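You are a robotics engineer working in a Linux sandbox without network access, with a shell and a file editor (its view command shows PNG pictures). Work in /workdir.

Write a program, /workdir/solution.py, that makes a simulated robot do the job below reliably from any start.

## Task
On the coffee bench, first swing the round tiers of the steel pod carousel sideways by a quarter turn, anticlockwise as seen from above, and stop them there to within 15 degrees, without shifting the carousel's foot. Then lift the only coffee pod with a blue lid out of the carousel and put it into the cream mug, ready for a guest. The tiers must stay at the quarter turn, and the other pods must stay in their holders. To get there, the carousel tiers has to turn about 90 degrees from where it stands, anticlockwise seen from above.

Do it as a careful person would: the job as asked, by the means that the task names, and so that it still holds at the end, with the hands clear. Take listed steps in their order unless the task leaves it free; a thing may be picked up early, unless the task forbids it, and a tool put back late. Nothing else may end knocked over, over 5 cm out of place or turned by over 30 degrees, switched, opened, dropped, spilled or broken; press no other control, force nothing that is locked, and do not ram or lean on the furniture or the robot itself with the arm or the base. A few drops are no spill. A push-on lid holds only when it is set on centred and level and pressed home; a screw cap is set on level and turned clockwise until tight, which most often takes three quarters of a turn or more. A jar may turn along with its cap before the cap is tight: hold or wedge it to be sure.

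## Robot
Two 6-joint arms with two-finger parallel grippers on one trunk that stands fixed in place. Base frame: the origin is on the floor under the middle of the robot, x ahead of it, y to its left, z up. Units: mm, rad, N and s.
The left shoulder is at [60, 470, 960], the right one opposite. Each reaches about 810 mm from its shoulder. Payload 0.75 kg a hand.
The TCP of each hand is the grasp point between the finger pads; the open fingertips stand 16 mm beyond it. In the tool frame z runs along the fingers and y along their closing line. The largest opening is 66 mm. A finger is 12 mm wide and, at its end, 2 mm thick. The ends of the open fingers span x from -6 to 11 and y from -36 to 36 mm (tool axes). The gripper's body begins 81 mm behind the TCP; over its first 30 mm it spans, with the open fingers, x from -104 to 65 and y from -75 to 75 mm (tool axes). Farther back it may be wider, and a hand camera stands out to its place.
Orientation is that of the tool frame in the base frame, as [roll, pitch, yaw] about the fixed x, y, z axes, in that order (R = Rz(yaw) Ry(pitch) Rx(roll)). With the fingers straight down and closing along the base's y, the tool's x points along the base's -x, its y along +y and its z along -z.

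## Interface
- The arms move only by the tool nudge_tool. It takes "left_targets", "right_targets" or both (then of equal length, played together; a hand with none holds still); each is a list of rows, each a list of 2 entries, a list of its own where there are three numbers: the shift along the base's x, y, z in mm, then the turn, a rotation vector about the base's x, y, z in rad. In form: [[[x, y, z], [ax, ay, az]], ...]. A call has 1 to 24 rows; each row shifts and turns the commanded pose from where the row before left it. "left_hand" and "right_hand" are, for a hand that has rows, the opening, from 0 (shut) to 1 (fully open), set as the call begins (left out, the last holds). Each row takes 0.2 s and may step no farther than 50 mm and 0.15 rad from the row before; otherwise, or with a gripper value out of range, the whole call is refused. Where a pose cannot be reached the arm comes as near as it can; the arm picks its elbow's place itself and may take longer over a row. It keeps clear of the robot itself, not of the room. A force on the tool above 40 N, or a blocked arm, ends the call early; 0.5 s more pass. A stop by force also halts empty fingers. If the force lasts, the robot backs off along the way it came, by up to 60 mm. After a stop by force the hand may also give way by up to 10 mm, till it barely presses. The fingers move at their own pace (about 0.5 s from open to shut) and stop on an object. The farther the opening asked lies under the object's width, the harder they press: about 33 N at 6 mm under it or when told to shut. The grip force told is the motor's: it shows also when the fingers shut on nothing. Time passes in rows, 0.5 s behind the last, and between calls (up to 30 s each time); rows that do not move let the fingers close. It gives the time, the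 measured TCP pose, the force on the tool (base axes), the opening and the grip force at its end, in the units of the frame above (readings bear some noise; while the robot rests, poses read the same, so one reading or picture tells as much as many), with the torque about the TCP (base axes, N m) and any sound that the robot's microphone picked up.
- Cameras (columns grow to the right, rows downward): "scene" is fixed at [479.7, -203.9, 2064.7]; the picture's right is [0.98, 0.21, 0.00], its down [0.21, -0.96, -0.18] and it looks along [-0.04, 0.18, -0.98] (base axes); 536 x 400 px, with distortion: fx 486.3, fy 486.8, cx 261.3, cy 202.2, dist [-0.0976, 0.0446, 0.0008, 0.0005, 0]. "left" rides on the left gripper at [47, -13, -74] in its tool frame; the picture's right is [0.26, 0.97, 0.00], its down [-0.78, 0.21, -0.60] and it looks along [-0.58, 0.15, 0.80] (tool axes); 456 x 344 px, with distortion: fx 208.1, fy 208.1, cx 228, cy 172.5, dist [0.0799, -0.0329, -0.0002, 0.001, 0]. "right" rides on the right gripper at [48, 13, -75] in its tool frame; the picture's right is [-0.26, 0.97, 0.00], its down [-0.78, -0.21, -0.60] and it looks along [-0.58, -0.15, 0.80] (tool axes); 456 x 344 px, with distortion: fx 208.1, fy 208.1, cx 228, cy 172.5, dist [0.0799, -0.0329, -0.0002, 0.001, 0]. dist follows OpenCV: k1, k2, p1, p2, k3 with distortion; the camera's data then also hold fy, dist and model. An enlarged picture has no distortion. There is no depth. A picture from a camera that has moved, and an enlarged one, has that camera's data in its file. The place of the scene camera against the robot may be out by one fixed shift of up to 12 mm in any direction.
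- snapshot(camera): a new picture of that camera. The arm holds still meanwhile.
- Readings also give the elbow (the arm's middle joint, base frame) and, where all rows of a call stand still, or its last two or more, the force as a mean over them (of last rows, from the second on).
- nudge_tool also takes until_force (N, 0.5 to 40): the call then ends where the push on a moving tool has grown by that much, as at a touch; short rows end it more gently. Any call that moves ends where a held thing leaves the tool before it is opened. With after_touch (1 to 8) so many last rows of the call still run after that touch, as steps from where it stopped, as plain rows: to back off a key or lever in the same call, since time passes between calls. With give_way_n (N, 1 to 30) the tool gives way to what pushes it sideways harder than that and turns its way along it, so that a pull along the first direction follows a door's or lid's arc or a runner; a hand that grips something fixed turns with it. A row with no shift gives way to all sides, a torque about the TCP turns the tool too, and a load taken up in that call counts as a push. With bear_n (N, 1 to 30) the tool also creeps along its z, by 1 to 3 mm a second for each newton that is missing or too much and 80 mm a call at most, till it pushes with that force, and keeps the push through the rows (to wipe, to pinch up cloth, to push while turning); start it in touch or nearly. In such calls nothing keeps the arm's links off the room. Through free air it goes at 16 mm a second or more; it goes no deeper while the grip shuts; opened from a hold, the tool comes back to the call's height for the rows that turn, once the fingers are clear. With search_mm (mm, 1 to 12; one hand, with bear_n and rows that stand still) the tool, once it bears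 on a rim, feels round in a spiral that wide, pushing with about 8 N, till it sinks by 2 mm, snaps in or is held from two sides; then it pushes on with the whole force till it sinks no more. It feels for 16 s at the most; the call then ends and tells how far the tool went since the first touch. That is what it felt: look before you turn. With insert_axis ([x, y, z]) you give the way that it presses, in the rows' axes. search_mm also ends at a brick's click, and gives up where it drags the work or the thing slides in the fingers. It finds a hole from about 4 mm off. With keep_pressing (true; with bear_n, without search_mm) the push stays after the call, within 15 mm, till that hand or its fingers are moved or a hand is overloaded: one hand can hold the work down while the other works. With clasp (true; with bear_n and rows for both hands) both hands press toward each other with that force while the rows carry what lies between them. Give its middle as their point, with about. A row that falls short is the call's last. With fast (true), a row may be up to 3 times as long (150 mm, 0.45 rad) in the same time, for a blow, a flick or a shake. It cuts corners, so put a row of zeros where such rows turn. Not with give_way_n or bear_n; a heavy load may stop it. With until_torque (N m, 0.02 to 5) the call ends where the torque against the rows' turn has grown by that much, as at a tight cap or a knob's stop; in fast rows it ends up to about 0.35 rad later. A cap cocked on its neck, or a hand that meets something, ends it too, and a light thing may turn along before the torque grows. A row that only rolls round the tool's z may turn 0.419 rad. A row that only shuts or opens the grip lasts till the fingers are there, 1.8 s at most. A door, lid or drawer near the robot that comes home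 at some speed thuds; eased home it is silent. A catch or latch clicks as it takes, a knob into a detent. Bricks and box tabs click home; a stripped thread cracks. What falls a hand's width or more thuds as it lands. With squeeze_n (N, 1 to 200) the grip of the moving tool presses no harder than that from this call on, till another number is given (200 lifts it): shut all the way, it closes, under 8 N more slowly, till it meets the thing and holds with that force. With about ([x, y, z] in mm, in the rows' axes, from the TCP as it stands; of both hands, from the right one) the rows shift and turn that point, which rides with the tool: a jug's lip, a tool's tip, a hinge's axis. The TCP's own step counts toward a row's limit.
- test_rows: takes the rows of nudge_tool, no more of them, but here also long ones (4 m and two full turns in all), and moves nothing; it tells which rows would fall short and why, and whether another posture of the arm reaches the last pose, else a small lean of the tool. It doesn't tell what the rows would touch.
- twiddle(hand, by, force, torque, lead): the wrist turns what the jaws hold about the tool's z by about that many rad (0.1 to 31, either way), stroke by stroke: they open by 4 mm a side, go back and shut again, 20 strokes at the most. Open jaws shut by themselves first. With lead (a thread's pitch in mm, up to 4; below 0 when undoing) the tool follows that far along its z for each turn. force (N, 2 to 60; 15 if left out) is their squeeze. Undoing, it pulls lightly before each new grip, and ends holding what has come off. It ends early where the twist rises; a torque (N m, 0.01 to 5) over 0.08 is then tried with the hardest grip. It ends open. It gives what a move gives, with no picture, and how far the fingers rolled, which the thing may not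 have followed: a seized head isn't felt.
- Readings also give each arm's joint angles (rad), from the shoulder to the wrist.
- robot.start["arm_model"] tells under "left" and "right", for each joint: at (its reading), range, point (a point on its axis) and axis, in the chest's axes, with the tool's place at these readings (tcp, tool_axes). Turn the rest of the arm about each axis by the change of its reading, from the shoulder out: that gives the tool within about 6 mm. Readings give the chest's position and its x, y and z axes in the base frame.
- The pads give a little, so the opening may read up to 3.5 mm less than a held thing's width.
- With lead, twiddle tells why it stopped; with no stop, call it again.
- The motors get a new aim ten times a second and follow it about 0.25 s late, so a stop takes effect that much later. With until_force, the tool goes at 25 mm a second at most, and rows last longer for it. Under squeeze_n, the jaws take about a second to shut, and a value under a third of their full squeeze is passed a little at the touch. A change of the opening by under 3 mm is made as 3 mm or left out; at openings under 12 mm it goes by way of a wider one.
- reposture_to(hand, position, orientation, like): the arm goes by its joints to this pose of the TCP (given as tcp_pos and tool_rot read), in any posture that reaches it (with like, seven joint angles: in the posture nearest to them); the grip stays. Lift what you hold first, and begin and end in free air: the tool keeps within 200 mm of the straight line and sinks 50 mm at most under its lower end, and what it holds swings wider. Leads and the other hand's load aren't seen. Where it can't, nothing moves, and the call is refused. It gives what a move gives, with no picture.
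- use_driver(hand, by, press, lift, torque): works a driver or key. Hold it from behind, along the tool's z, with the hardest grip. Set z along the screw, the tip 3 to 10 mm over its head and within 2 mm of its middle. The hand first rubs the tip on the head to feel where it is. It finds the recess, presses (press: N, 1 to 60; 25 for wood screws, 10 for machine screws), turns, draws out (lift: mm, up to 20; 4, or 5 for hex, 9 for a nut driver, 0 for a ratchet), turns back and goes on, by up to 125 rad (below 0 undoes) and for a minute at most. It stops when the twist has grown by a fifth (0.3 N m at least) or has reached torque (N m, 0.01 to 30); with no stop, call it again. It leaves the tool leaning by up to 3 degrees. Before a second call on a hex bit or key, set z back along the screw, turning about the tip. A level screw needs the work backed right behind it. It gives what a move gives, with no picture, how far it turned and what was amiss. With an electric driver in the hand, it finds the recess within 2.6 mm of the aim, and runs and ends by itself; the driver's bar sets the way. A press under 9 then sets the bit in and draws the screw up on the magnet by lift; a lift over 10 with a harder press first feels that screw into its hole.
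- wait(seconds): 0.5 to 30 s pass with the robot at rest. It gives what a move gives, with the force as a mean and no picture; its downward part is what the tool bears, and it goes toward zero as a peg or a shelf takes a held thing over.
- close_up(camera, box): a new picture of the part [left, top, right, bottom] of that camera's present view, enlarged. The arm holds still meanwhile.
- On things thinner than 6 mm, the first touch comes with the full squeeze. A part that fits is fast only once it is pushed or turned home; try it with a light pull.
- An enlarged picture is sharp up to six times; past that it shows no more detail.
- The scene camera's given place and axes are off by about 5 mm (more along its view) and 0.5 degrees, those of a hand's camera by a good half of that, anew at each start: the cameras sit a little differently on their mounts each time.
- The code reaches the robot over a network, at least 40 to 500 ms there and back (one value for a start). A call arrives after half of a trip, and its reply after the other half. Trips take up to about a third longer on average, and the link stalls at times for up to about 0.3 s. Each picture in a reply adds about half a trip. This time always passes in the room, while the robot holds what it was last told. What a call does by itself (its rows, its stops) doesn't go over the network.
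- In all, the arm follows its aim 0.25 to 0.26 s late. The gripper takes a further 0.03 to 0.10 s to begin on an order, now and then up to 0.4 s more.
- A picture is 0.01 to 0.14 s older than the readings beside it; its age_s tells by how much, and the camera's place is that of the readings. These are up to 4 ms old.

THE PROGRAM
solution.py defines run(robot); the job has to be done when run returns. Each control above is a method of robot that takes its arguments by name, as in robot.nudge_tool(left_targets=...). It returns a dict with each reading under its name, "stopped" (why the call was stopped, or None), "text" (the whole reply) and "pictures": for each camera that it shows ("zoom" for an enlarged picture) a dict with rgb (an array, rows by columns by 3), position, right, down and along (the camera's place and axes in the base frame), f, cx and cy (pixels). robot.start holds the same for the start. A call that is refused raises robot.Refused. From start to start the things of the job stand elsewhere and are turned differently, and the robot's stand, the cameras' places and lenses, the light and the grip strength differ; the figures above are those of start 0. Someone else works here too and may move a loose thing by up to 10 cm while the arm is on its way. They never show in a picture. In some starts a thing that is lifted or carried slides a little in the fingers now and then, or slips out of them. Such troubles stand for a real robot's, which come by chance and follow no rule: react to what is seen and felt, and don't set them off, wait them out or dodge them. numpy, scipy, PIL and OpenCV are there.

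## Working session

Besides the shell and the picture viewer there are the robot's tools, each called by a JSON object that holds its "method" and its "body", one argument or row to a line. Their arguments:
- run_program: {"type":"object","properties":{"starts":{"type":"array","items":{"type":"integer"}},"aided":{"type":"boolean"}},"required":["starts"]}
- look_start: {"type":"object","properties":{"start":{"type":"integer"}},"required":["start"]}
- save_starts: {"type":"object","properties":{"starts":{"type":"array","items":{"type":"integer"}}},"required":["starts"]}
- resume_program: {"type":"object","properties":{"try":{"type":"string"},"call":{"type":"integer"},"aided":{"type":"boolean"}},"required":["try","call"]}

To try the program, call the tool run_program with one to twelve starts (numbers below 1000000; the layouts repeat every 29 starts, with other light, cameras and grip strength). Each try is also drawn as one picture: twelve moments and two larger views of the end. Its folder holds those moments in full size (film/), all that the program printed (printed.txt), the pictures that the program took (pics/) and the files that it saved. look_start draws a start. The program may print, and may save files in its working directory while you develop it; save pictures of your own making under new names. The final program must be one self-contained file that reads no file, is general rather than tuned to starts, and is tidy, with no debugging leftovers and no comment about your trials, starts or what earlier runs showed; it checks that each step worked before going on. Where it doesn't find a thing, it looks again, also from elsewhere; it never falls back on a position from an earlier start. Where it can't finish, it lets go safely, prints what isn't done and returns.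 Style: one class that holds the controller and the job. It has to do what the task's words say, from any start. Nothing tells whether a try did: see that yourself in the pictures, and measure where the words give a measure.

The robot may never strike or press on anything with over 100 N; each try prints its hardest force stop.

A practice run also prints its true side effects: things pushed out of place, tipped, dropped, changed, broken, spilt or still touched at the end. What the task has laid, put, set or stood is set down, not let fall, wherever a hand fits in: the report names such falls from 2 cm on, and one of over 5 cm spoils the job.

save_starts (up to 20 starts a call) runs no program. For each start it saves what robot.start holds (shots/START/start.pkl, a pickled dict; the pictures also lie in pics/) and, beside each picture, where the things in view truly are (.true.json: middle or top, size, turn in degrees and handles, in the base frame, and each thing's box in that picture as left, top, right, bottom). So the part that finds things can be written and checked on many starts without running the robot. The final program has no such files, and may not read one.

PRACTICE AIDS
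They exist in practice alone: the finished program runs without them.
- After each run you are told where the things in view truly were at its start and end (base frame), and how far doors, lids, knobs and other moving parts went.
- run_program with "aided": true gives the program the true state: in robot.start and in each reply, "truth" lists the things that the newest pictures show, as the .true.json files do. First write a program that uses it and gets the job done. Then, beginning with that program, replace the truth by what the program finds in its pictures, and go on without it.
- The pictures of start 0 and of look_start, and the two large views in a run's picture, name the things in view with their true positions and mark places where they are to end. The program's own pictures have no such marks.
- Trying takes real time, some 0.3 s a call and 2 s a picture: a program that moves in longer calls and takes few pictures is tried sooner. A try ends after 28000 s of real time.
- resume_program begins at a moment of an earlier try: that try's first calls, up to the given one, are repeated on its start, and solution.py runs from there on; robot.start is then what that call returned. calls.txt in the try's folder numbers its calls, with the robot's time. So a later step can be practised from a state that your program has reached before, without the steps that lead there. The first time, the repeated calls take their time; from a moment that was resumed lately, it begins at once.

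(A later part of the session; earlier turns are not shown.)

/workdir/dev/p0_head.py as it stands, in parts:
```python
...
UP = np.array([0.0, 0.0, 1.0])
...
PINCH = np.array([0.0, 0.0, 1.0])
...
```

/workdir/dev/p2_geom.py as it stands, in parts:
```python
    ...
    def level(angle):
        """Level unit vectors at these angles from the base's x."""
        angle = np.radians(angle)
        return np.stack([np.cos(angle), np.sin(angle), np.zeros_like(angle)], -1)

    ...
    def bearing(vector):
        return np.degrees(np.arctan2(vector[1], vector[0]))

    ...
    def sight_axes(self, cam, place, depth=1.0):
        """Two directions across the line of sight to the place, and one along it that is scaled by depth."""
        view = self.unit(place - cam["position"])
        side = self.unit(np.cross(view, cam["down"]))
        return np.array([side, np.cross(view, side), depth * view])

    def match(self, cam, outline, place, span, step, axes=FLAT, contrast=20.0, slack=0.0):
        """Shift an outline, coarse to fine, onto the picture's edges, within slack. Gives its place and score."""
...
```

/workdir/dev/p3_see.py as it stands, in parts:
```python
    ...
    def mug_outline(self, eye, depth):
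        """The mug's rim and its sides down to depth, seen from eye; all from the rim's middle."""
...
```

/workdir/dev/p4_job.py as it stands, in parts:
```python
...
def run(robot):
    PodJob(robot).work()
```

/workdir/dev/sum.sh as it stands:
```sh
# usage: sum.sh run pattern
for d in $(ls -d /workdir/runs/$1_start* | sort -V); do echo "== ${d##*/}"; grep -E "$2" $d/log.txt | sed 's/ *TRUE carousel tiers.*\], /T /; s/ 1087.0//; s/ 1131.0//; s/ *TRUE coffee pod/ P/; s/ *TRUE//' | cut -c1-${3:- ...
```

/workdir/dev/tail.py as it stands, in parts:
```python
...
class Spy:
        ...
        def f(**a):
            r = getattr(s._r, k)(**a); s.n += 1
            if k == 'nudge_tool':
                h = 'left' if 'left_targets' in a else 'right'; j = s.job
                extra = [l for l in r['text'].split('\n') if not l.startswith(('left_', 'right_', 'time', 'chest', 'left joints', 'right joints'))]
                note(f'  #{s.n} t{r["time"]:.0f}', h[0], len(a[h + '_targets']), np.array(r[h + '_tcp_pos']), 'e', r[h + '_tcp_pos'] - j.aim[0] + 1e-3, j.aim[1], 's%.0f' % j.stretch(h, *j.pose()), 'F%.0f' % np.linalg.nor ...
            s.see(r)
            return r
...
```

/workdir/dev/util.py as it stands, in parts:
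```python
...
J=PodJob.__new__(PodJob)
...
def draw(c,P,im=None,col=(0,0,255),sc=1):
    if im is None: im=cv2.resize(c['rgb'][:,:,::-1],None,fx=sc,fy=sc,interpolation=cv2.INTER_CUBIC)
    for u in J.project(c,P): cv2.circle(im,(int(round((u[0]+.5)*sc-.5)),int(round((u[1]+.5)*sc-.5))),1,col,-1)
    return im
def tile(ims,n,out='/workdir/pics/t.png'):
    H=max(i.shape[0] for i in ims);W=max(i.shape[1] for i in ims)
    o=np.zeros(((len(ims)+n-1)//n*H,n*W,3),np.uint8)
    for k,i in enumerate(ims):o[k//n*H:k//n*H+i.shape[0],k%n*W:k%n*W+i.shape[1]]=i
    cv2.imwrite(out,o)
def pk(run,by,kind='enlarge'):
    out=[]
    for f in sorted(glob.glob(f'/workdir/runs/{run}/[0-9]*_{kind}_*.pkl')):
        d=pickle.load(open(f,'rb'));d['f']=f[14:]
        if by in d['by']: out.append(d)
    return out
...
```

{"method": "run_program", "body": {
  "starts": [87,94,106,89,95,100,104,105],
  "aided": true
}}

```text
start 87: the program ran to its end; ended at 235 s after 139 calls; force stops 0; side effects: none; picture: runs/018_start87/film.png
truly, at the start (base frame, mm): carousel tiers middle [620.0, 15.0, 1019.0], turned to 0.0 degrees (shut 0.0, open 360.0); coffee pod middle [650.0, 61.0, 1109.0], turned -30.0 degrees; mug middle [490.0, -137.0, 977.0], turned 178.0 degrees; toaster cancel button middle [510.0, -565.0, 968.0], slid to -0.0 (shut 0.0, open 2.0); brass weight middle [500.0, -390.0, 955.0], turned -90.0 degrees; toaster browning dial middle [507.0, -625.0, 968.0], turned to 100.0 degrees (shut 0.0, open 250.0); sugar packet dish middle [550.0, 385.0, 960.0], turned -90.0 degrees; sugar packet middle [550.0, 385.0, 948.0], turned -82.0 degrees; toaster lever middle [615.0, -595.0, 1053.0], slid to -0.0 (shut 0.0, open 76.0); brewer lid middle [569.0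, 215.0, 1205.0], turned to -0.0 degrees (shut 0.0, open 80.0); toaster middle [632.0, -595.0, 1025.0], turned -90.0 degrees; painted glass bowl middle [670.0, -340.0, 993.0], turned -90.0 degrees
truly, at the end (base frame, mm): carousel tiers middle [620.0, 15.0, 1019.0], turned to 87.7 degrees (shut 0.0, open 360.0); coffee pod middle [512.0, -135.0, 959.0], turned 85.0 degrees; mug middle [490.0, -137.0, 977.0], turned 178.0 degrees; large cup button middle [513.0, 170.0, 1158.0], slid to -0.0 (shut 0.0, open 3.0); coffee pod middle [591.0, -32.0, 977.0], turned -122.0 degrees; coffee pod middle [594.0, 64.0, 977.0], turned 118.0 degrees; brewer lid middle [569.0, 215.0, 1205.0], turned to -0.0 degrees (shut 0.0, open 80.0); syrup pump middle [654.0, -115.0, 1276.0], slid to -0.0 (shut 0.0, open 20.0); small cup button middle [513.0, 260.0, 1158.0], slid to -0.0 (shut 0.0, open 3.0); coffee pod middle [646.0, -34.0, 977.0], turned -62.0 degrees; pod carousel middle [620.0, 15.0, 1037.0], turned -90.0 degrees; syrup bottle middle [670.0, -115.0, 1077.0], turned -90.0 degrees; coffee pod middle [649.0, 62.0, 977.0], turned 58.0 degrees; coffee pod middle [675.0, 13.0, 977.0], turned -2.0 degrees; pod coffee brewer middle [640.0, 215.0, 1076.0], turned -90.0 degrees; sugar packet dish middle [550.0, 385.0, 960.0], turned -90.0 degrees
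truly, parts that move: carousel tiers turns from 0 (shut) to 360 (open) degrees: 0 at the start, 0 to 87.8 on the way, 87.7 at the end; toaster cancel button slides from 0 (shut) to 2 (open) mm: -0 at the start, -0 to -0 on the way, -0 at the end; toaster browning dial turns from 0 (shut) to 250 (open) degrees: 100 at the start, 100 to 100 on the way, 100 at the end; toaster lever slides from 0 (shut) to 76 (open) mm: -0 at the start, -0 to -0 on the way, -0 at the end; brewer lid turns from 0 (shut) to 80 (open) degrees: -0 at the start, -0 to -0 on the way, -0 at the end; syrup pump slides from 0 (shut) to 20 (open) mm: -0 at the start, -0 to -0 on the way, -0 at the end; large cup button slides from 0 (shut) to 3 (open) mm: -0 at the start, -0 to -0 on the way, -0 at the end; small cup button slides from 0 (shut) to 3 (open) mm: -0 at the start, -0 to -0 on the way, -0 at the end

start 94: the program ran to its end; ended at 137 s after 99 calls; force stops 0; side effects: none; picture: runs/018_start94/film.png
truly, at the start (base frame, mm): carousel tiers middle [620.0, 65.0, 1019.0], turned to 0.0 degrees (shut 0.0, open 360.0); coffee pod middle [650.0, 111.0, 1109.0], turned -30.0 degrees; mug middle [491.0, -103.0, 977.0], turned -162.0 degrees; small cup button middle [513.0, 310.0, 1158.0], slid to -0.0 (shut 0.0, open 3.0); toaster cancel button middle [510.0, -515.0, 968.0], slid to -0.0 (shut 0.0, open 2.0); toaster browning dial middle [507.0, -575.0, 968.0], turned to 100.0 degrees (shut 0.0, open 250.0); brass weight middle [500.0, -340.0, 955.0], turned -90.0 degrees; sugar packet dish middle [550.0, 435.0, 960.0], turned -90.0 degrees; sugar packet middle [550.0, 435.0, 948.0], turned -82.0 degrees; toaster lever middle [615.0, -545.0, 1053.0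], slid to -0.0 (shut 0.0, open 76.0); brewer lid middle [569.0, 265.0, 1205.0], turned to -0.0 degrees (shut 0.0, open 80.0); toaster middle [632.0, -545.0, 1025.0], turned -90.0 degrees; pod coffee brewer middle [640.0, 265.0, 1076.0], turned -90.0 degrees; painted glass bowl middle [670.0, -290.0, 993.0], turned -90.0 degrees; dark roast pouch middle [730.0, 435.0, 1065.0], turned -80.0 degrees
truly, at the end (base frame, mm): carousel tiers middle [620.0, 65.0, 1019.0], turned to 91.7 degrees (shut 0.0, open 360.0); coffee pod middle [501.0, -94.0, 959.0], turned 17.0 degrees; mug middle [491.0, -103.0, 977.0], turned -162.0 degrees; small cup button middle [513.0, 310.0, 1158.0], slid to -0.0 (shut 0.0, open 3.0); brewer lid middle [569.0, 265.0, 1205.0], turned to -0.0 degrees (shut 0.0, open 80.0); toaster cancel button middle [510.0, -515.0, 968.0], slid to -0.0 (shut 0.0, open 2.0); toaster browning dial middle [507.0, -575.0, 968.0], turned to 100.0 degrees (shut 0.0, open 250.0); coffee pod middle [591.0, 112.0, 977.0], turned 122.0 degrees; coffee pod middle [594.0, 17.0, 977.0], turned -118.0 degrees; brass weight middle [500.0, -340.0, 955.0], turned -90.0 degrees; toaster lever middle [615.0, -545.0, 1053.0], slid to -0.0 (shut 0.0, open 76.0); syrup pump middle [654.0, -65.0, 1276.0], slid to -0.0 (shut 0.0, open 20.0); coffee pod middle [646.0, 113.0, 977.0], turned 62.0 degrees; pod carousel middle [620.0, 65.0, 1037.0], turned -90.0 degrees; coffee pod middle [649.0, 18.0, 977.0], turned -58.0 degrees; pod coffee brewer middle [640.0, 265.0, 1076.0], turned -90.0 degrees
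truly, parts that move: carousel tiers turns from 0 (shut) to 360 (open) degrees: 0 at the start, 0 to 91.8 on the way, 91.7 at the end; small cup button slides from 0 (shut) to 3 (open) mm: -0 at the start, -0 to -0 on the way, -0 at the end; toaster cancel button slides from 0 (shut) to 2 (open) mm: -0 at the start, -0 to -0 on the way, -0 at the end; toaster browning dial turns from 0 (shut) to 250 (open) degrees: 100 at the start, 100 to 100 on the way, 100 at the end; toaster lever slides from 0 (shut) to 76 (open) mm: -0 at the start, -0 to -0 on the way, -0 at the end; brewer lid turns from 0 (shut) to 80 (open) degrees: -0 at the start, -0 to -0 on the way, -0 at the end; large cup button slides from 0 (shut) to 3 (open) mm: -0 at the start, -0 to -0 on the way, -0 at the end; syrup pump slides from 0 (shut) to 20 (open) mm: -0 at the start, -0 to -0 on the way, -0 at the end

start 106: the program ran to its end; ended at 207 s after 132 calls; force stops 0; side effects: none; picture: runs/018_start106/film.png
truly, at the start (base frame, mm): carousel tiers middle [620.0, 65.0, 1019.0], turned to 0.0 degrees (shut 0.0, open 360.0); coffee pod middle [650.0, 111.0, 1109.0], turned -30.0 degrees; mug middle [487.0, -119.0, 977.0], turned 115.0 degrees; small cup button middle [513.0, 310.0, 1158.0], slid to -0.0 (shut 0.0, open 3.0); toaster cancel button middle [510.0, -515.0, 968.0], slid to -0.0 (shut 0.0, open 2.0); toaster browning dial middle [507.0, -575.0, 968.0], turned to 100.0 degrees (shut 0.0, open 250.0); brass weight middle [500.0, -340.0, 955.0], turned -90.0 degrees; sugar packet dish middle [550.0, 435.0, 960.0], turned -90.0 degrees; sugar packet middle [550.0, 435.0, 948.0], turned -82.0 degrees; sugar packet middle [550.0, 435.0, 943.0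], turned -90.0 degrees; toaster lever middle [615.0, -545.0, 1053.0], slid to -0.0 (shut 0.0, open 76.0); brewer lid middle [569.0, 265.0, 1205.0], turned to -0.0 degrees (shut 0.0, open 80.0); toaster middle [632.0, -545.0, 1025.0], turned -90.0 degrees; pod coffee brewer middle [640.0, 265.0, 1076.0], turned -90.0 degrees; painted glass bowl middle [670.0, -290.0, 993.0], turned -90.0 degrees
truly, at the end (base frame, mm): carousel tiers middle [620.0, 65.0, 1019.0], turned to 86.6 degrees (shut 0.0, open 360.0); coffee pod middle [499.0, -143.0, 959.0], turned 73.0 degrees; mug middle [487.0, -119.0, 977.0], turned 115.0 degrees; large cup button middle [513.0, 220.0, 1158.0], slid to -0.0 (shut 0.0, open 3.0); coffee pod middle [590.0, 19.0, 977.0], turned -123.0 degrees; coffee pod middle [595.0, 114.0, 977.0], turned 117.0 degrees; small cup button middle [513.0, 310.0, 1158.0], slid to -0.0 (shut 0.0, open 3.0); syrup pump middle [654.0, -65.0, 1276.0], slid to -0.0 (shut 0.0, open 20.0); brewer lid middle [569.0, 265.0, 1205.0], turned to -0.0 degrees (shut 0.0, open 80.0); coffee pod middle [645.0, 16.0, 977.0], turned -63.0 degrees; pod carousel middle [620.0, 65.0, 1037.0], turned -90.0 degrees; syrup bottle middle [670.0, -65.0, 1077.0], turned -90.0 degrees; coffee pod middle [650.0, 111.0, 977.0], turned 57.0 degrees; coffee pod middle [675.0, 62.0, 977.0], turned -3.0 degrees; pod coffee brewer middle [640.0, 265.0, 1076.0], turned -90.0 degrees; sugar packet dish middle [550.0, 435.0, 960.0], turned -90.0 degrees
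truly, parts that move: carousel tiers turns from 0 (shut) to 360 (open) degrees: 0 at the start, 0 to 87 on the way, 86.6 at the end; small cup button slides from 0 (shut) to 3 (open) mm: -0 at the start, -0 to -0 on the way, -0 at the end; toaster cancel button slides from 0 (shut) to 2 (open) mm: -0 at the start, -0 to -0 on the way, -0 at the end; toaster browning dial turns from 0 (shut) to 250 (open) degrees: 100 at the start, 100 to 100 on the way, 100 at the end; toaster lever slides from 0 (shut) to 76 (open) mm: -0 at the start, -0 to -0 on the way, -0 at the end; brewer lid turns from 0 (shut) to 80 (open) degrees: -0 at the start, -0 to -0 on the way, -0 at the end; syrup pump slides from 0 (shut) to 20 (open) mm: -0 at the start, -0 to -0 on the way, -0 at the end; large cup button slides from 0 (shut) to 3 (open) mm: -0 at the start, -0 to -0 on the way, -0 at the end

start 89: the program ran to its end; ended at 124 s after 99 calls; force stops 0; side effects: none; picture: runs/018_start89/film.png
truly, at the start (base frame, mm): carousel tiers middle [570.0, 65.0, 1019.0], turned to 0.0 degrees (shut 0.0, open 360.0); coffee pod middle [600.0, 111.0, 1109.0], turned -30.0 degrees; mug middle [464.0, -101.0, 977.0], turned -163.0 degrees; toaster cancel button middle [460.0, -515.0, 968.0], slid to -0.0 (shut 0.0, open 2.0); toaster browning dial middle [457.0, -575.0, 968.0], turned to 100.0 degrees (shut 0.0, open 250.0); sugar packet dish middle [500.0, 435.0, 960.0], turned -90.0 degrees; brass weight middle [450.0, -340.0, 955.0], turned -90.0 degrees; sugar packet middle [500.0, 435.0, 948.0], turned -82.0 degrees; toaster lever middle [565.0, -545.0, 1053.0], slid to -0.0 (shut 0.0, open 76.0); brewer lid middle [519.0, 265.0, 1205.0], turned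 to -0.0 degrees (shut 0.0, open 80.0); toaster middle [582.0, -545.0, 1025.0], turned -90.0 degrees; pod coffee brewer middle [590.0, 265.0, 1076.0], turned -90.0 degrees; dark roast pouch middle [680.0, 435.0, 1065.0], turned -80.0 degrees; painted glass bowl middle [620.0, -290.0, 993.0], turned -90.0 degrees; brewer water tank middle [681.0, 265.0, 1132.0], turned -90.0 degrees
truly, at the end (base frame, mm): carousel tiers middle [570.0, 65.0, 1019.0], turned to 90.0 degrees (shut 0.0, open 360.0); coffee pod middle [483.0, -102.0, 959.0], turned 54.0 degrees; mug middle [464.0, -101.0, 977.0], turned -163.0 degrees; toaster cancel button middle [460.0, -515.0, 968.0], slid to -0.0 (shut 0.0, open 2.0); toaster browning dial middle [457.0, -575.0, 968.0], turned to 100.0 degrees (shut 0.0, open 250.0); brewer lid middle [519.0, 265.0, 1205.0], turned to -0.0 degrees (shut 0.0, open 80.0); brass weight middle [450.0, -340.0, 955.0], turned -90.0 degrees; toaster lever middle [565.0, -545.0, 1053.0], slid to -0.0 (shut 0.0, open 76.0); coffee pod middle [542.0, 113.0, 977.0], turned 120.0 degrees; coffee pod middle [542.0, 17.0, 977.0], turned -120.0 degrees; toaster middle [582.0, -545.0, 1025.0], turned -90.0 degrees; syrup pump middle [604.0, -65.0, 1276.0], slid to -0.0 (shut 0.0, open 20.0); pod carousel middle [570.0, 65.0, 1037.0], turned -90.0 degrees; coffee pod middle [598.0, 113.0, 977.0], turned 60.0 degrees; coffee pod middle [597.0, 17.0, 977.0], turned -60.0 degrees; pod coffee brewer middle [590.0, 265.0, 1076.0], turned -90.0 degrees
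truly, parts that move: carousel tiers turns from 0 (shut) to 360 (open) degrees: 0 at the start, 0 to 90 on the way, 90 at the end; toaster cancel button slides from 0 (shut) to 2 (open) mm: -0 at the start, -0 to -0 on the way, -0 at the end; toaster browning dial turns from 0 (shut) to 250 (open) degrees: 100 at the start, 100 to 100 on the way, 100 at the end; toaster lever slides from 0 (shut) to 76 (open) mm: -0 at the start, -0 to -0 on the way, -0 at the end; brewer lid turns from 0 (shut) to 80 (open) degrees: -0 at the start, -0 to -0 on the way, -0 at the end; syrup pump slides from 0 (shut) to 20 (open) mm: -0 at the start, -0 to -0 on the way, -0 at the end

start 95: the program ran to its end; ended at 131 s after 96 calls; force stops 0; side effects: none; picture: runs/018_start95/film.png
truly, at the start (base frame, mm): carousel tiers middle [520.0, 115.0, 1019.0], turned to 0.0 degrees (shut 0.0, open 360.0); coffee pod middle [550.0, 161.0, 1109.0], turned -30.0 degrees; mug middle [383.0, -108.0, 977.0], turned 68.0 degrees; large cup button middle [413.0, 270.0, 1158.0], slid to -0.0 (shut 0.0, open 3.0); brewer lid middle [469.0, 315.0, 1205.0], turned to -0.0 degrees (shut 0.0, open 80.0); toaster cancel button middle [410.0, -465.0, 968.0], slid to -0.0 (shut 0.0, open 2.0); toaster browning dial middle [407.0, -525.0, 968.0], turned to 100.0 degrees (shut 0.0, open 250.0); toaster lever middle [515.0, -495.0, 1053.0], slid to -0.0 (shut 0.0, open 76.0); toaster middle [532.0, -495.0, 1025.0], turned -90.0 degrees; brass weight middle [400.0, -290.0, 955.0], turned -90.0 degrees; coffee pod middle [472.0, 142.0, 977.0], turned 150.0 degrees; coffee pod middle [472.0, 87.0, 977.0], turned -150.0 degrees; pod coffee brewer middle [540.0, 315.0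, 1076.0], turned -90.0 degrees; syrup pump middle [554.0, -15.0, 1276.0], slid to -0.0 (shut 0.0, open 20.0); coffee pod middle [520.0, 60.0, 977.0], turned -90.0 degrees; pod carousel middle [520.0, 115.0, 1037.0], turned -90.0 degrees
truly, at the end (base frame, mm): carousel tiers middle [520.0, 115.0, 1019.0], turned to 87.7 degrees (shut 0.0, open 360.0); coffee pod middle [367.0, -126.0, 959.0], turned -3.0 degrees; mug middle [383.0, -108.0, 977.0], turned 68.0 degrees; toaster cancel button middle [410.0, -465.0, 968.0], slid to -0.0 (shut 0.0, open 2.0); toaster browning dial middle [407.0, -525.0, 968.0], turned to 100.0 degrees (shut 0.0, open 250.0); toaster lever middle [515.0, -495.0, 1053.0], slid to -0.0 (shut 0.0, open 76.0); brewer lid middle [469.0, 315.0, 1205.0], turned to -0.0 degrees (shut 0.0, open 80.0); toaster middle [532.0, -495.0, 1025.0], turned -90.0 degrees; coffee pod middle [494.0, 164.0, 977.0], turned 118.0 degrees; coffee pod middle [491.0, 68.0, 977.0], turned -122.0 degrees; brass weight middle [400.0, -290.0, 955.0], turned -90.0 degrees; syrup pump middle [554.0, -15.0, 1276.0], slid to -0.0 (shut 0.0, open 20.0); pod carousel middle [520.0, 115.0, 1037.0], turned -90.0 degrees; coffee pod middle [549.0, 162.0, 977.0], turned 58.0 degrees; coffee pod middle [546.0, 66.0, 977.0], turned -62.0 degrees; syrup bottle middle [570.0, -15.0, 1077.0], turned -90.0 degrees
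truly, parts that move: carousel tiers turns from 0 (shut) to 360 (open) degrees: 0 at the start, 0 to 87.9 on the way, 87.7 at the end; large cup button slides from 0 (shut) to 3 (open) mm: -0 at the start, -0 to -0 on the way, -0 at the end; brewer lid turns from 0 (shut) to 80 (open) degrees: -0 at the start, -0 to -0 on the way, -0 at the end; toaster cancel button slides from 0 (shut) to 2 (open) mm: -0 at the start, -0 to -0 on the way, -0 at the end; toaster browning dial turns from 0 (shut) to 250 (open) degrees: 100 at the start, 100 to 100 on the way, 100 at the end; toaster lever slides from 0 (shut) to 76 (open) mm: -0 at the start, -0 to -0 on the way, -0 at the end; syrup pump slides from 0 (shut) to 20 (open) mm: -0 at the start, -0 to -0 on the way, -0 at the end

start 100: the program ran to its end; ended at 177 s after 160 calls; force stops 0; side effects: pod was dragged, not carried; picture: runs/018_start100/film.png
truly, at the start (base frame, mm): carousel tiers middle [520.0, 15.0, 1019.0], turned to 0.0 degrees (shut 0.0, open 360.0); coffee pod middle [550.0, 61.0, 1109.0], turned -30.0 degrees; mug middle [383.0, -138.0, 977.0], turned -150.0 degrees; toaster cancel button middle [410.0, -565.0, 968.0], slid to -0.0 (shut 0.0, open 2.0); small cup button middle [413.0, 260.0, 1158.0], slid to -0.0 (shut 0.0, open 3.0); brass weight middle [400.0, -390.0, 955.0], turned -90.0 degrees; toaster browning dial middle [407.0, -625.0, 968.0], turned to 100.0 degrees (shut 0.0, open 250.0); sugar packet dish middle [450.0, 385.0, 960.0], turned -90.0 degrees; toaster lever middle [515.0, -595.0, 1053.0], slid to -0.0 (shut 0.0, open 76.0); sugar packet middle [450.0, 385.0, 948.0], turned -82.0 degrees; toaster middle [532.0, -595.0, 1025.0],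 turned -90.0 degrees; brewer lid middle [469.0, 215.0, 1205.0], turned to -0.0 degrees (shut 0.0, open 80.0); large cup button middle [413.0, 170.0, 1158.0], slid to -0.0 (shut 0.0, open 3.0); painted glass bowl middle [570.0, -340.0, 993.0], turned -90.0 degrees; dark roast pouch middle [630.0, 385.0, 1065.0], turned -80.0 degrees; pod coffee brewer middle [540.0, 215.0, 1076.0], turned -90.0 degrees
truly, at the end (base frame, mm): carousel tiers middle [520.0, 15.0, 1019.0], turned to 88.9 degrees (shut 0.0, open 360.0); coffee pod middle [474.0, 46.0, 1109.0], turned 59.0 degrees; mug middle [383.0, -138.0, 977.0], turned -150.0 degrees; large cup button middle [413.0, 170.0, 1158.0], slid to -0.0 (shut 0.0, open 3.0); brewer lid middle [469.0, 215.0, 1205.0], turned to -0.0 degrees (shut 0.0, open 80.0); small cup button middle [413.0, 260.0, 1158.0], slid to -0.0 (shut 0.0, open 3.0); toaster cancel button middle [410.0, -565.0, 968.0], slid to -0.0 (shut 0.0, open 2.0); brass weight middle [400.0, -390.0, 955.0], turned -90.0 degrees; toaster browning dial middle [407.0, -625.0, 968.0], turned to 100.0 degrees (shut 0.0, open 250.0); syrup pump middle [554.0, -115.0, 1276.0], slid to -0.0 (shut 0.0, open 20.0); toaster lever middle [515.0, -595.0, 1053.0], slid to -0.0 (shut 0.0, open 76.0); coffee pod middle [493.0, 63.0, 977.0], turned 119.0 degrees; coffee pod middle [492.0, -32.0, 977.0], turned -121.0 degrees; toaster middle [532.0, -595.0, 1025.0], turned -90.0 degrees; coffee pod middle [548.0, 62.0, 977.0], turned 59.0 degrees; coffee pod middle [547.0, -33.0, 977.0], turned -61.0 degrees
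truly, parts that move: carousel tiers turns from 0 (shut) to 360 (open) degrees: 0 at the start, 0 to 88.9 on the way, 88.9 at the end; toaster cancel button slides from 0 (shut) to 2 (open) mm: -0 at the start, -0 to -0 on the way, -0 at the end; small cup button slides from 0 (shut) to 3 (open) mm: -0 at the start, -0 to -0 on the way, -0 at the end; toaster browning dial turns from 0 (shut) to 250 (open) degrees: 100 at the start, 100 to 100 on the way, 100 at the end; toaster lever slides from 0 (shut) to 76 (open) mm: -0 at the start, -0 to -0 on the way, -0 at the end; brewer lid turns from 0 (shut) to 80 (open) degrees: -0 at the start, -0 to -0 on the way, -0 at the end; large cup button slides from 0 (shut) to 3 (open) mm: -0 at the start, -0 to -0 on the way, -0 at the end; syrup pump slides from 0 (shut) to 20 (open) mm: -0 at the start, -0 to -0 on the way, -0 at the end
Backing off: the hand camera does not make out the mug
Backing off: the hand camera does not make out the mug
Backing off: the hand camera does not make out the mug
Backing off: the hand camera does not make out the mug
Backing off: the hand camera does not make out the mug
Backing off: the hand camera does not make out the mug
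Backing off: the hand camera does not make out the mug
Not done: the blue pod into the mug (every attempt failed)

start 104: the program ran to its end; ended at 128 s after 95 calls; force stops 0; side effects: none; picture: runs/018_start104/film.png
truly, at the start (base frame, mm): carousel tiers middle [570.0, 115.0, 1019.0], turned to 0.0 degrees (shut 0.0, open 360.0); coffee pod middle [600.0, 161.0, 1109.0], turned -30.0 degrees; mug middle [439.0, -107.0, 977.0], turned 7.0 degrees; small cup button middle [463.0, 360.0, 1158.0], slid to -0.0 (shut 0.0, open 3.0); toaster cancel button middle [460.0, -465.0, 968.0], slid to -0.0 (shut 0.0, open 2.0); toaster browning dial middle [457.0, -525.0, 968.0], turned to 100.0 degrees (shut 0.0, open 250.0); brewer lid middle [519.0, 315.0, 1205.0], turned to -0.0 degrees (shut 0.0, open 80.0); toaster lever middle [565.0, -495.0, 1053.0], slid to -0.0 (shut 0.0, open 76.0); sugar packet dish middle [500.0, 485.0, 960.0], turned -90.0 degrees; sugar packet middle [500.0, 485.0, 948.0], turned -82.0 degrees; sugar packet middle [500.0, 485.0, 943.0], turned -90.0 degrees; sugar packet middle [500.0, 485.0, 938.0], turned -98.0 degrees; brass weight middle [450.0, -290.0, 955.0], turned -90.0 degrees; toaster middle [582.0, -495.0, 1025.0], turned -90.0 degrees; pod coffee brewer middle [590.0, 315.0, 1076.0], turned -90.0 degrees; dark roast pouch middle [680.0, 485.0, 1065.0], turned -80.0 degrees
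truly, at the end (base frame, mm): carousel tiers middle [570.0, 115.0, 1019.0], turned to 90.1 degrees (shut 0.0, open 360.0); coffee pod middle [422.0, -107.0, 959.0], turned 7.0 degrees; mug middle [439.0, -107.0, 977.0], turned 7.0 degrees; small cup button middle [463.0, 360.0, 1158.0], slid to -0.0 (shut 0.0, open 3.0); toaster cancel button middle [460.0, -465.0, 968.0], slid to -0.0 (shut 0.0, open 2.0); brewer lid middle [519.0, 315.0, 1205.0], turned to -0.0 degrees (shut 0.0, open 80.0); toaster browning dial middle [457.0, -525.0, 968.0], turned to 100.0 degrees (shut 0.0, open 250.0); toaster lever middle [565.0, -495.0, 1053.0], slid to -0.0 (shut 0.0, open 76.0); coffee pod middle [542.0, 163.0, 977.0], turned 120.0 degrees; coffee pod middle [543.0, 67.0, 977.0], turned -120.0 degrees; brass weight middle [450.0, -290.0, 955.0], turned -90.0 degrees; toaster middle [582.0, -495.0, 1025.0], turned -90.0 degrees; coffee pod middle [597.0, 163.0, 977.0], turned 60.0 degrees; syrup pump middle [604.0, -15.0, 1276.0], slid to -0.0 (shut 0.0, open 20.0); pod carousel middle [570.0, 115.0, 1037.0], turned -90.0 degrees; pod coffee brewer middle [590.0, 315.0, 1076.0], turned -90.0 degrees
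truly, parts that move: carousel tiers turns from 0 (shut) to 360 (open) degrees: 0 at the start, 0 to 90.1 on the way, 90.1 at the end; small cup button slides from 0 (shut) to 3 (open) mm: -0 at the start, -0 to -0 on the way, -0 at the end; toaster cancel button slides from 0 (shut) to 2 (open) mm: -0 at the start, -0 to -0 on the way, -0 at the end; toaster browning dial turns from 0 (shut) to 250 (open) degrees: 100 at the start, 100 to 100 on the way, 100 at the end; brewer lid turns from 0 (shut) to 80 (open) degrees: -0 at the start, -0 to -0 on the way, -0 at the end; toaster lever slides from 0 (shut) to 76 (open) mm: -0 at the start, -0 to -0 on the way, -0 at the end; syrup pump slides from 0 (shut) to 20 (open) mm: -0 at the start, -0 to -0 on the way, -0 at the end

start 105: the program ran to its end; ended at 107 s after 87 calls; force stops 0; side effects: none; picture: runs/018_start105/film.png
truly, at the start (base frame, mm): carousel tiers middle [520.0, 65.0, 1019.0], turned to 0.0 degrees (shut 0.0, open 360.0); coffee pod middle [550.0, 111.0, 1109.0], turned -30.0 degrees; mug middle [413.0, -104.0, 977.0], turned -171.0 degrees; toaster cancel button middle [410.0, -515.0, 968.0], slid to -0.0 (shut 0.0, open 2.0); toaster browning dial middle [407.0, -575.0, 968.0], turned to 100.0 degrees (shut 0.0, open 250.0); toaster lever middle [515.0, -545.0, 1053.0], slid to -0.0 (shut 0.0, open 76.0); sugar packet dish middle [450.0, 435.0, 960.0], turned -90.0 degrees; sugar packet middle [450.0, 435.0, 948.0], turned -82.0 degrees; brewer lid middle [469.0, 265.0, 1205.0], turned to -0.0 degrees (shut 0.0, open 80.0); brass weight middle [400.0, -340.0, 955.0], turned -90.0 degrees; large cup button middle [413.0, 220.0, 1158.0], slid to -0.0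 (shut 0.0, open 3.0); toaster middle [532.0, -545.0, 1025.0], turned -90.0 degrees; pod coffee brewer middle [540.0, 265.0, 1076.0], turned -90.0 degrees; dark roast pouch middle [630.0, 435.0, 1065.0], turned -80.0 degrees; painted glass bowl middle [570.0, -290.0, 993.0], turned -90.0 degrees; brewer water tank middle [631.0, 265.0, 1132.0], turned -90.0 degrees
truly, at the end (base frame, mm): carousel tiers middle [520.0, 65.0, 1019.0], turned to 89.4 degrees (shut 0.0, open 360.0); coffee pod middle [422.0, -101.0, 959.0], turned 17.0 degrees; mug middle [413.0, -104.0, 977.0], turned -171.0 degrees; large cup button middle [413.0, 220.0, 1158.0], slid to -0.0 (shut 0.0, open 3.0); toaster cancel button middle [410.0, -515.0, 968.0], slid to -0.0 (shut 0.0, open 2.0); toaster browning dial middle [407.0, -575.0, 968.0], turned to 100.0 degrees (shut 0.0, open 250.0); toaster lever middle [515.0, -545.0, 1053.0], slid to -0.0 (shut 0.0, open 76.0); brass weight middle [400.0, -340.0, 955.0], turned -90.0 degrees; brewer lid middle [469.0, 265.0, 1205.0], turned to -0.0 degrees (shut 0.0, open 80.0); toaster middle [532.0, -545.0, 1025.0], turned -90.0 degrees; coffee pod middle [493.0, 113.0, 977.0], turned 119.0 degrees; coffee pod middle [492.0, 18.0, 977.0], turned -121.0 degrees; syrup pump middle [554.0, -65.0, 1276.0], slid to -0.0 (shut 0.0, open 20.0); coffee pod middle [548.0, 112.0, 977.0], turned 59.0 degrees; pod carousel middle [520.0, 65.0, 1037.0], turned -90.0 degrees; coffee pod middle [547.0, 17.0, 977.0], turned -61.0 degrees
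truly, parts that move: carousel tiers turns from 0 (shut) to 360 (open) degrees: 0 at the start, 0 to 89.4 on the way, 89.4 at the end; toaster cancel button slides from 0 (shut) to 2 (open) mm: -0 at the start, -0 to -0 on the way, -0 at the end; toaster browning dial turns from 0 (shut) to 250 (open) degrees: 100 at the start, 100 to 100 on the way, 100 at the end; toaster lever slides from 0 (shut) to 76 (open) mm: -0 at the start, -0 to -0 on the way, -0 at the end; brewer lid turns from 0 (shut) to 80 (open) degrees: -0 at the start, -0 to -0 on the way, -0 at the end; large cup button slides from 0 (shut) to 3 (open) mm: -0 at the start, -0 to -0 on the way, -0 at the end; syrup pump slides from 0 (shut) to 20 (open) mm: -0 at the start, -0 to -0 on the way, -0 at the end
```

```bash
cd /workdir && sh dev/sum.sh 018 "sight_mug|sight_load" 110 | head -60; grep -E "sight_lid|find_mug|TRUE mug" runs/018_start100/log.txt | head -5; cat > /tmp/m.py <<'EOF'
import sys;sys.path.insert(0,'dev')
from util import *
ims=[]
for d in pk('018_start100','sight_mug')[:3]:
    cam=d['cam'];g=d['args'][0];ims.append(draw(cam,g+J.mug_outline(cam['position']-g,40)[:,0]))
tile(ims,3)
EOF
python3 /tmp/m.py
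```

```text
== 018_start87
#82 sight_load -> [-8.6 1.5 -0.0]
#100 sight_mug -> True 0.56 change [-1.1 -2.6 0.9]
#102 sight_mug -> True 0.43 change [-2.4 -1.9 0.8]
#126 sight_load -> [-2.0 -1.3 -0.0]
#130 sight_mug -> True 0.33 change [2.2 1.4 1.1] err [-2.4 -0.6 -2.7]
== 018_start89
#61 sight_mug -> True 0.57 change [0.8 1.5 2.9]
#64 sight_mug -> True 0.54 change [1.3 0.4 0.9]
#86 sight_load -> [0.335 -0.443 -0.000]
#90 sight_mug -> True 0.38 change [0.669 -0.296 0.321] err [-3.0 0.8 -1.2]
== 018_start94
#62 sight_mug -> True 0.55 change [3.2 -2.7 -1.7]
#65 sight_mug -> True 0.46 change [-3.7 -3.1 2.1]
#86 sight_load -> [-2.3 1.5 -0.0]
#90 sight_mug -> True 0.34 change [-0.4 1.0 1.1] err [-3.5 2.3 -0.0]
== 018_start95
#60 sight_mug -> True 0.57 change [-0.1 -4.8 -2.5]
#62 sight_mug -> True 0.53 change [-2.8 0.9 2.5]
#81 sight_load -> [-1.000 0.750 -0.000]
#85 sight_mug -> True 0.32 change [-0.9 -1.8 -0.3] err [-1.4 1.0 2.9]
== 018_start100
#66 sight_mug -> True 0.35 change [18.1 -18.2 -25.0]
#69 sight_mug -> False 0.19 change [4.8 -12.3 17.6]
#79 sight_mug -> True 0.35 change [21.0 -22.3 -26.9]
#82 sight_mug -> False 0.10 change [-3.1 -2.8 20.0]
#92 sight_mug -> True 0.34 change [18.2 -19.9 -25.2]
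#94 sight_mug -> False 0.10 change [-2.0 1.3 19.5]
#105 sight_mug -> True 0.34 change [18.9 -18.6 -26.1]
#108 sight_mug -> False 0.19 change [1.8 -8.5 18.5]
#118 sight_mug -> True 0.36 change [22.5 -25.8 -27.0]
#122 sight_mug -> False 0.07 change [1.4 -5.9 0.9]
#133 sight_mug -> True 0.35 change [20.5 -23.0 -26.9]
#136 sight_mug -> False 0.10 change [-2.0 0.9 21.6]
#146 sight_mug -> True 0.34 change [21.2 -21.9 -26.7]
#151 sight_mug -> False 0.13 change [-1.8 -3.2 21.9]
== 018_start104
#61 sight_mug -> True 0.62 change [1.7 -10.6 -6.0]
#63 sight_mug -> True 0.52 change [-3.7 -0.6 4.7]
#82 sight_load -> [-1.7 1.3 -0.0]
#86 sight_mug -> True 0.33 change [-1.2 0.2 2.0] err [-1.0 1.3 2.3]
== 018_start105
#51 sight_mug -> True 0.57 change [-0.7 -4.1 -1.5]
#53 sight_mug -> True 0.58 change [-2.8 -1.0 1.1]
#75 sight_load -> [1.8 -1.5 -0.0]
#78 sight_mug -> True 0.39 change [-0.5 -1.3 0.5] err [-1.2 -1.1 -0.0]
== 018_start106
#77 sight_load -> [-4.2 -0.8 -0.0]
#95 sight_mug -> True 0.53 change [-1.9 1.6 5.9]
#98 sight_mug -> True 0.42 change [-0.9 -0.5 -1.8]
#119 sight_load -> [-0.500 -0.750 -0.000]
#123 sight_mug -> True 0.29 change [0.939 0.057 -0.653] err [-1.0 0.7 0.8]
      TRUE mug ([399.0, -128.0, 977.0], 0)
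#4 find_mug -> [416.0 -121.8 1025.0] 0.51
#10 sight_lid -> True offset [-13.1 -9.8 -3.4] lean [0.564 0.140 0.000]
#57 find_mug -> [416.0 -121.8 1025.0] 0.49
#74 find_mug -> [416.0 -121.8 1025.0] 0.51
```

View /workdir/pics/t.png

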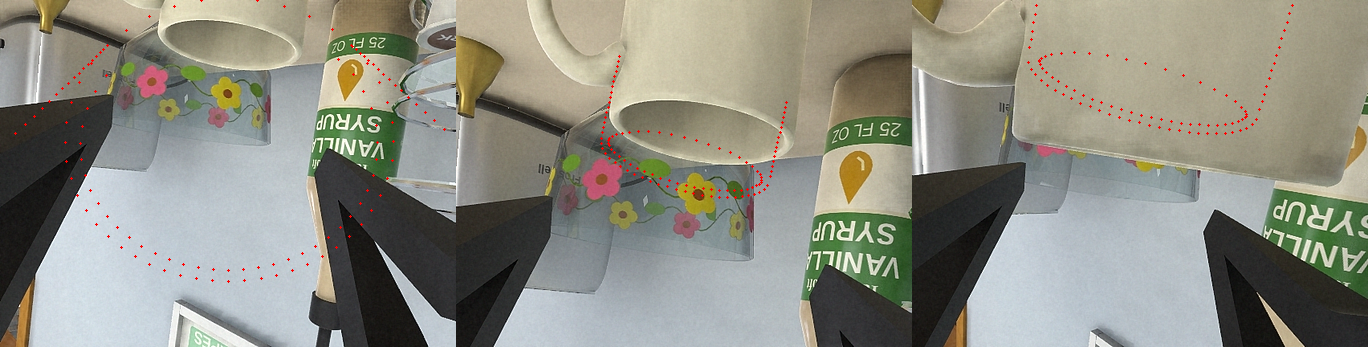

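```bash
cd /workdir && cat > /tmp/m.py <<'EOF'
import sys;sys.path.insert(0,'dev')
from util import *
ims=[]
d=pk('018_start100','sight_mug')[1]
cam=d['cam'];g=d['args'][0];ax=J.sight_axes(cam,g)
for roll in (-6,-4,-2,0,2,4,6):
  for pitch in (-4,0,4):
    R=Rotation.from_rotvec(np.radians(roll*ax[2]+pitch*np.cross(ax[2],UP))).as_matrix();s=g
    for reach,step in((32,4),(2,1)):
        o=J.mug_outline((cam['position']-s)@R,40)@R.T;s,sc=J.match(cam,o,s,reach,step,ax,10,.8)
    print(roll,pitch,s-g,'%.2f'%sc)
    if pitch==0 and roll in(-4,0,4):ims.append(draw(cam,s+o[:,0]))
tile(ims,3)
EOF
time python3 /tmp/m.py
```

```text
-6 -4 [ -7.12  11.6  -10.58] 0.54
-6 0 [  7.21  -5.92 -19.47] 0.41
-6 4 [ -8.08  12.77 -13.67] 0.32
-4 -4 [ -8.49  12.17 -10.02] 0.53
-4 0 [  7.36  -6.63 -19.28] 0.41
-4 4 [ -0.53   7.89 -17.09] 0.31
-2 -4 [ -1.66   7.63 -14.22] 0.42
-2 0 [ 17.1  -19.58 -24.59] 0.37
-2 4 [ 25.21 -25.18 -30.14] 0.27
0 -4 [ -0.12   4.95 -14.9 ] 0.35
0 0 [ 18.14 -18.23 -24.97] 0.35
0 4 [ -1.65   6.94 -17.74] 0.26
2 -4 [ 17.01 -21.99 -23.01] 0.30
2 0 [ 22.64 -22.   -27.14] 0.29
2 4 [  8.02  -7.25 -23.06] 0.23
4 -4 [ 22.95 -27.68 -26.88] 0.27
4 0 [ 20.94 -25.12 -27.89] 0.24
4 4 [ 18.75 -23.44 -29.12] 0.23
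6 -4 [ 30.52 -16.13 -31.75] 0.20
6 0 [  4.67   3.29 -22.52] 0.20
6 4 [ -5.11  -6.88 -19.95] 0.20
real	0m11.455s
user	0m10.245s
sys	0m1.513s
```

View /workdir/pics/t.png

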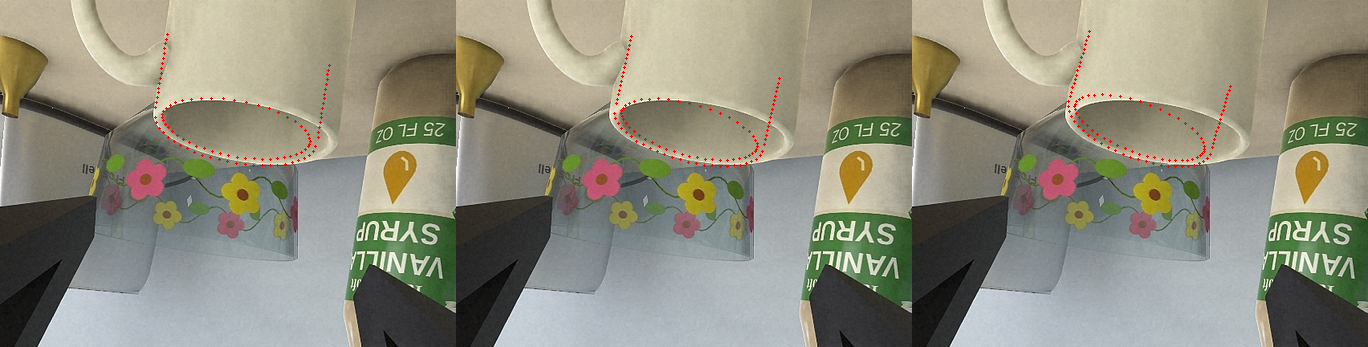

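```bash
cd /workdir && cat > /tmp/b2.py <<'EOF'
import sys;sys.path.insert(0,'dev')
from util import *
from multiprocessing import Pool
import itertools,time
cv2.setNumThreads(1)
def fit(cam,g,at,span,depth,steps):
    lean,seen=np.zeros(3),g
    for k,st in enumerate(steps):
        O=[]
        for a,b in (itertools.product((-st,0,st),repeat=2) if st else [(0,0)]):
            l=lean+np.radians([a,b,0]);R=Rotation.from_rotvec(l).as_matrix()
            o=J.mug_outline((cam['position']-seen)@R,40)@R.T
            s,sc=J.match(cam,o,seen,*((span,span/8) if k==0 else (4,1)),J.sight_axes(cam,g,depth/span),10,.8);O.append((sc,l,s))
        sc,lean,seen=max(O,key=lambda x:x[0])
    return sc,np.degrees(lean),at+Rotation.from_rotvec(-lean).apply(seen-at)
def job(run):
    L=[d for d in pk(run,'sight_mug') if d['args'][1]!=45]
    H=[d for d in L if d['width']<52];E=[d for d in L if d['width']>52][-2:]
    if not E: return ''
    if H:
        h=H[0];T=h['T'];at,att=h['pose']
        true=np.array(T['mug'][0])+[0,0,48]-T['coffee pod'][0]-[0,0,22]+at+att.apply(PINCH)
    else: true=E[0]['args'][0];att=E[1]['pose'][1]
    tl=np.degrees(np.arccos(-att.apply(UP)[2]))
    hd=J.bearing(att.apply(UP));A=np.array([J.level(hd),J.level(hd+90),UP])
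    out=f'{run[:3]}/{run[9:]:5s} t{tl:.0f}'
    for d,span,depth,steps in ((E[0],32,32,(0,0)),(E[0],32,32,(4,2,1)),(E[1],14,5,(0,0)),(E[1],14,5,(2,1))):
        sc,l,s=fit(d['cam'],d['args'][0],d['pose'][0],span,depth,steps)
        out+=' |%4.0f%3.0f%3.0f %.2f'%(*(A@(s-true)),sc)+('%3.0f%3.0f'%tuple(l[:2]) if steps[0] else '')
    return out+'\n'
runs=[f.split('/')[-1] for r in ('012','015','016','017','018') for f in sorted(glob.glob(f'/workdir/runs/{r}_*'))]
with Pool(2) as p: print(''.join(p.map(job,runs)))
EOF
time python3 /tmp/b2.py
```

```text
012/0     t78 |  -2 -6  1 0.53 |  -2 -4 -3 0.58 -2  0 |  -3 -1 -0 0.34 |  -2 -0 -1 0.40 -1  0
012/10    t50 |  -1  0  1 0.64 |  -1  0  1 0.64  0  0 |  -2  0  1 0.56 |  -2  0  1 0.56  0  0
012/16    t62 |  -1 -0  4 0.62 |  -1 -1  3 0.66  0 -1 |   1  1  3 0.50 |   1  0  2 0.56  0 -2
012/19    t70 |  -0  5 -3 0.65 |   0  5  0 0.69  1  1 |   4  3  0 0.38 |  -1  1  3 0.46  1  2
012/6     t62 |   0  1  1 0.64 |  -0 -1  1 0.64  1 -1 |   0 -2  1 0.53 |   0 -2  1 0.53  0  0
012/9     t61 |  -2 -0  3 0.59 |  -2 -1 -0 0.63 -1 -1 |  -2 -0  2 0.52 |  -2 -0  1 0.55 -1 -1
015/149   t50 |   1  5  3 0.62 |   3  4 -0 0.64 -1 -1 |  -1  1  3 0.59 |  -1  1  3 0.61 -1  0
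015/1612  t54 |   2  4 -6 0.64 |   2  4 -3 0.68  1  1 |   3  3 -3 0.49 |   3  3 -3 0.50  0  1
015/237   t50 |   3  5 -2 0.63 |   3  5 -2 0.63  0  0 |   1 -0  1 0.63 |   1  1  1 0.63  0  1
015/2599  t58 |   1  2  5 0.59 |   1  2  5 0.59  0  0 |   1 -0  4 0.56 |   1 -0  4 0.56  0  0
015/30    t54 |  -3 -7  2 0.57 |  -3 -6  0 0.59 -1  0 |  -3 -2 -0 0.61 |  -4 -2 -1 0.62 -1 -1
015/384   t65 |  -2  1 -0 0.58 |  -2  2  1 0.60  0  1 |  -1 -2  1 0.45 |  -1 -1  1 0.47  0  1
015/4176  t62 |  -3  2 -1 0.59 |  -3  2 -1 0.59  0  0 |  -5  1  0 0.54 |  -5  1  0 0.54  0  0
015/60    t66 |  -5 -3  4 0.59 |  -6 -4  2 0.59  0 -1 |  -6 -0  4 0.51 |  -6 -0  4 0.51  0  0
015/617   t54 |  -0  2 -2 0.57 |   0  2 -2 0.57  0  0 |  -3  0  1 0.50 |  -3  0  2 0.50  1  0
015/6776  t69 |   2  7 -4 0.63 |   2  7 -0 0.64  1  1 |   2  1 -0 0.39 |   2  1  1 0.45  1  1
015/90    t62 |   0 -1  1 0.60 |   1 -1 -3 0.62 -1 -1 |  -1 -1  0 0.53 |  -2 -0 -1 0.55 -1 -1
015/999   t62 |   1 -2  3 0.62 |   1 -2  3 0.62  0  0 |  -0 -1  3 0.51 |  -0 -1  3 0.51  0  0
016/30    t50 |  -2 -7  4 0.60 |  -4 -7  1 0.62 -1 -1 |  -3 -3  2 0.60 |  -3 -2  1 0.63 -1 -1
016/31    t61 |  -2 -2  1 0.57 |  -2 -2  1 0.57  0  0 |  -1 -1  2 0.53 |  -2 -2  1 0.53  0 -1
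016/58    t73 |  -5 -4  5 0.54 |  -5 -5  1 0.60 -1 -2 |  -3 -0  2 0.36 |  -5 -1  2 0.46 -1 -2
016/6776  t70 |  -1  3 -3 0.65 |  -0  4 -0 0.68  1  1 |   4 -3  0 0.38 |  -2 -1  3 0.45  1  1
017/30    t50 |   1 -6  5 0.59 |  -1 -5  4 0.61 -1  0 |  -0 -2  4 0.61 |  -1 -1  3 0.63 -1 -1
017/31    t62 |  -1 -2  2 0.59 |  -1 -3  1 0.59  0 -1 |  -2 -1  2 0.49 |  -2 -2  2 0.52  0 -1
017/34    t50 |   3  5  1 0.61 |   3  5  1 0.61  0  0 |   3 -1  2 0.59 |   3 -1  2 0.59  0  0
017/6776  t70 |  -2 -1  3 0.60 |  -2 -0  1 0.61  0 -1 |   2 -8 -6 0.31 |  -6  0 -2 0.31 -3  0
018/100   t66 |  30 -1-27 0.34 |  -9 10 -5 0.57 -2  6 |  30 -4 -4 0.14 |  28 -5 -8 0.15 -1 -3
018/104   t49 |   1  4 -4 0.62 |   1  5 -1 0.66  1  1 |  -1  1  0 0.52 |  -2  1  2 0.57  1  1
018/105   t53 |   1  2 -2 0.57 |   1  1 -0 0.57  1  0 |  -1 -0 -1 0.58 |  -1 -0 -1 0.58  0  0
018/106   t62 |  -0  2  3 0.53 |   0  1  2 0.55  1  0 |  -1  2  1 0.42 |  -2  1  1 0.43  1 -1
018/87    t66 |  -2  1 -5 0.56 |  -2 -0 -6 0.57  1  0 |  -5  1 -4 0.43 |  -3  1 -5 0.45  1  0
018/89    t61 |  -4 -3 -2 0.57 |  -4 -3 -2 0.57  0  0 |  -4 -1 -2 0.54 |  -4 -2 -2 0.55  0 -1
018/94    t65 |  -3  3 -3 0.55 |  -4  3  0 0.57  1  1 |  -3 -1 -1 0.46 |  -3 -1 -0 0.47  1  1
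018/95    t50 |  -1  3  1 0.57 |  -1  3  1 0.57  0  0 |  -3  1  3 0.53 |  -3  1  3 0.53  0  0

real	3m47.785s
user	5m42.507s
sys	1m1.072s
```

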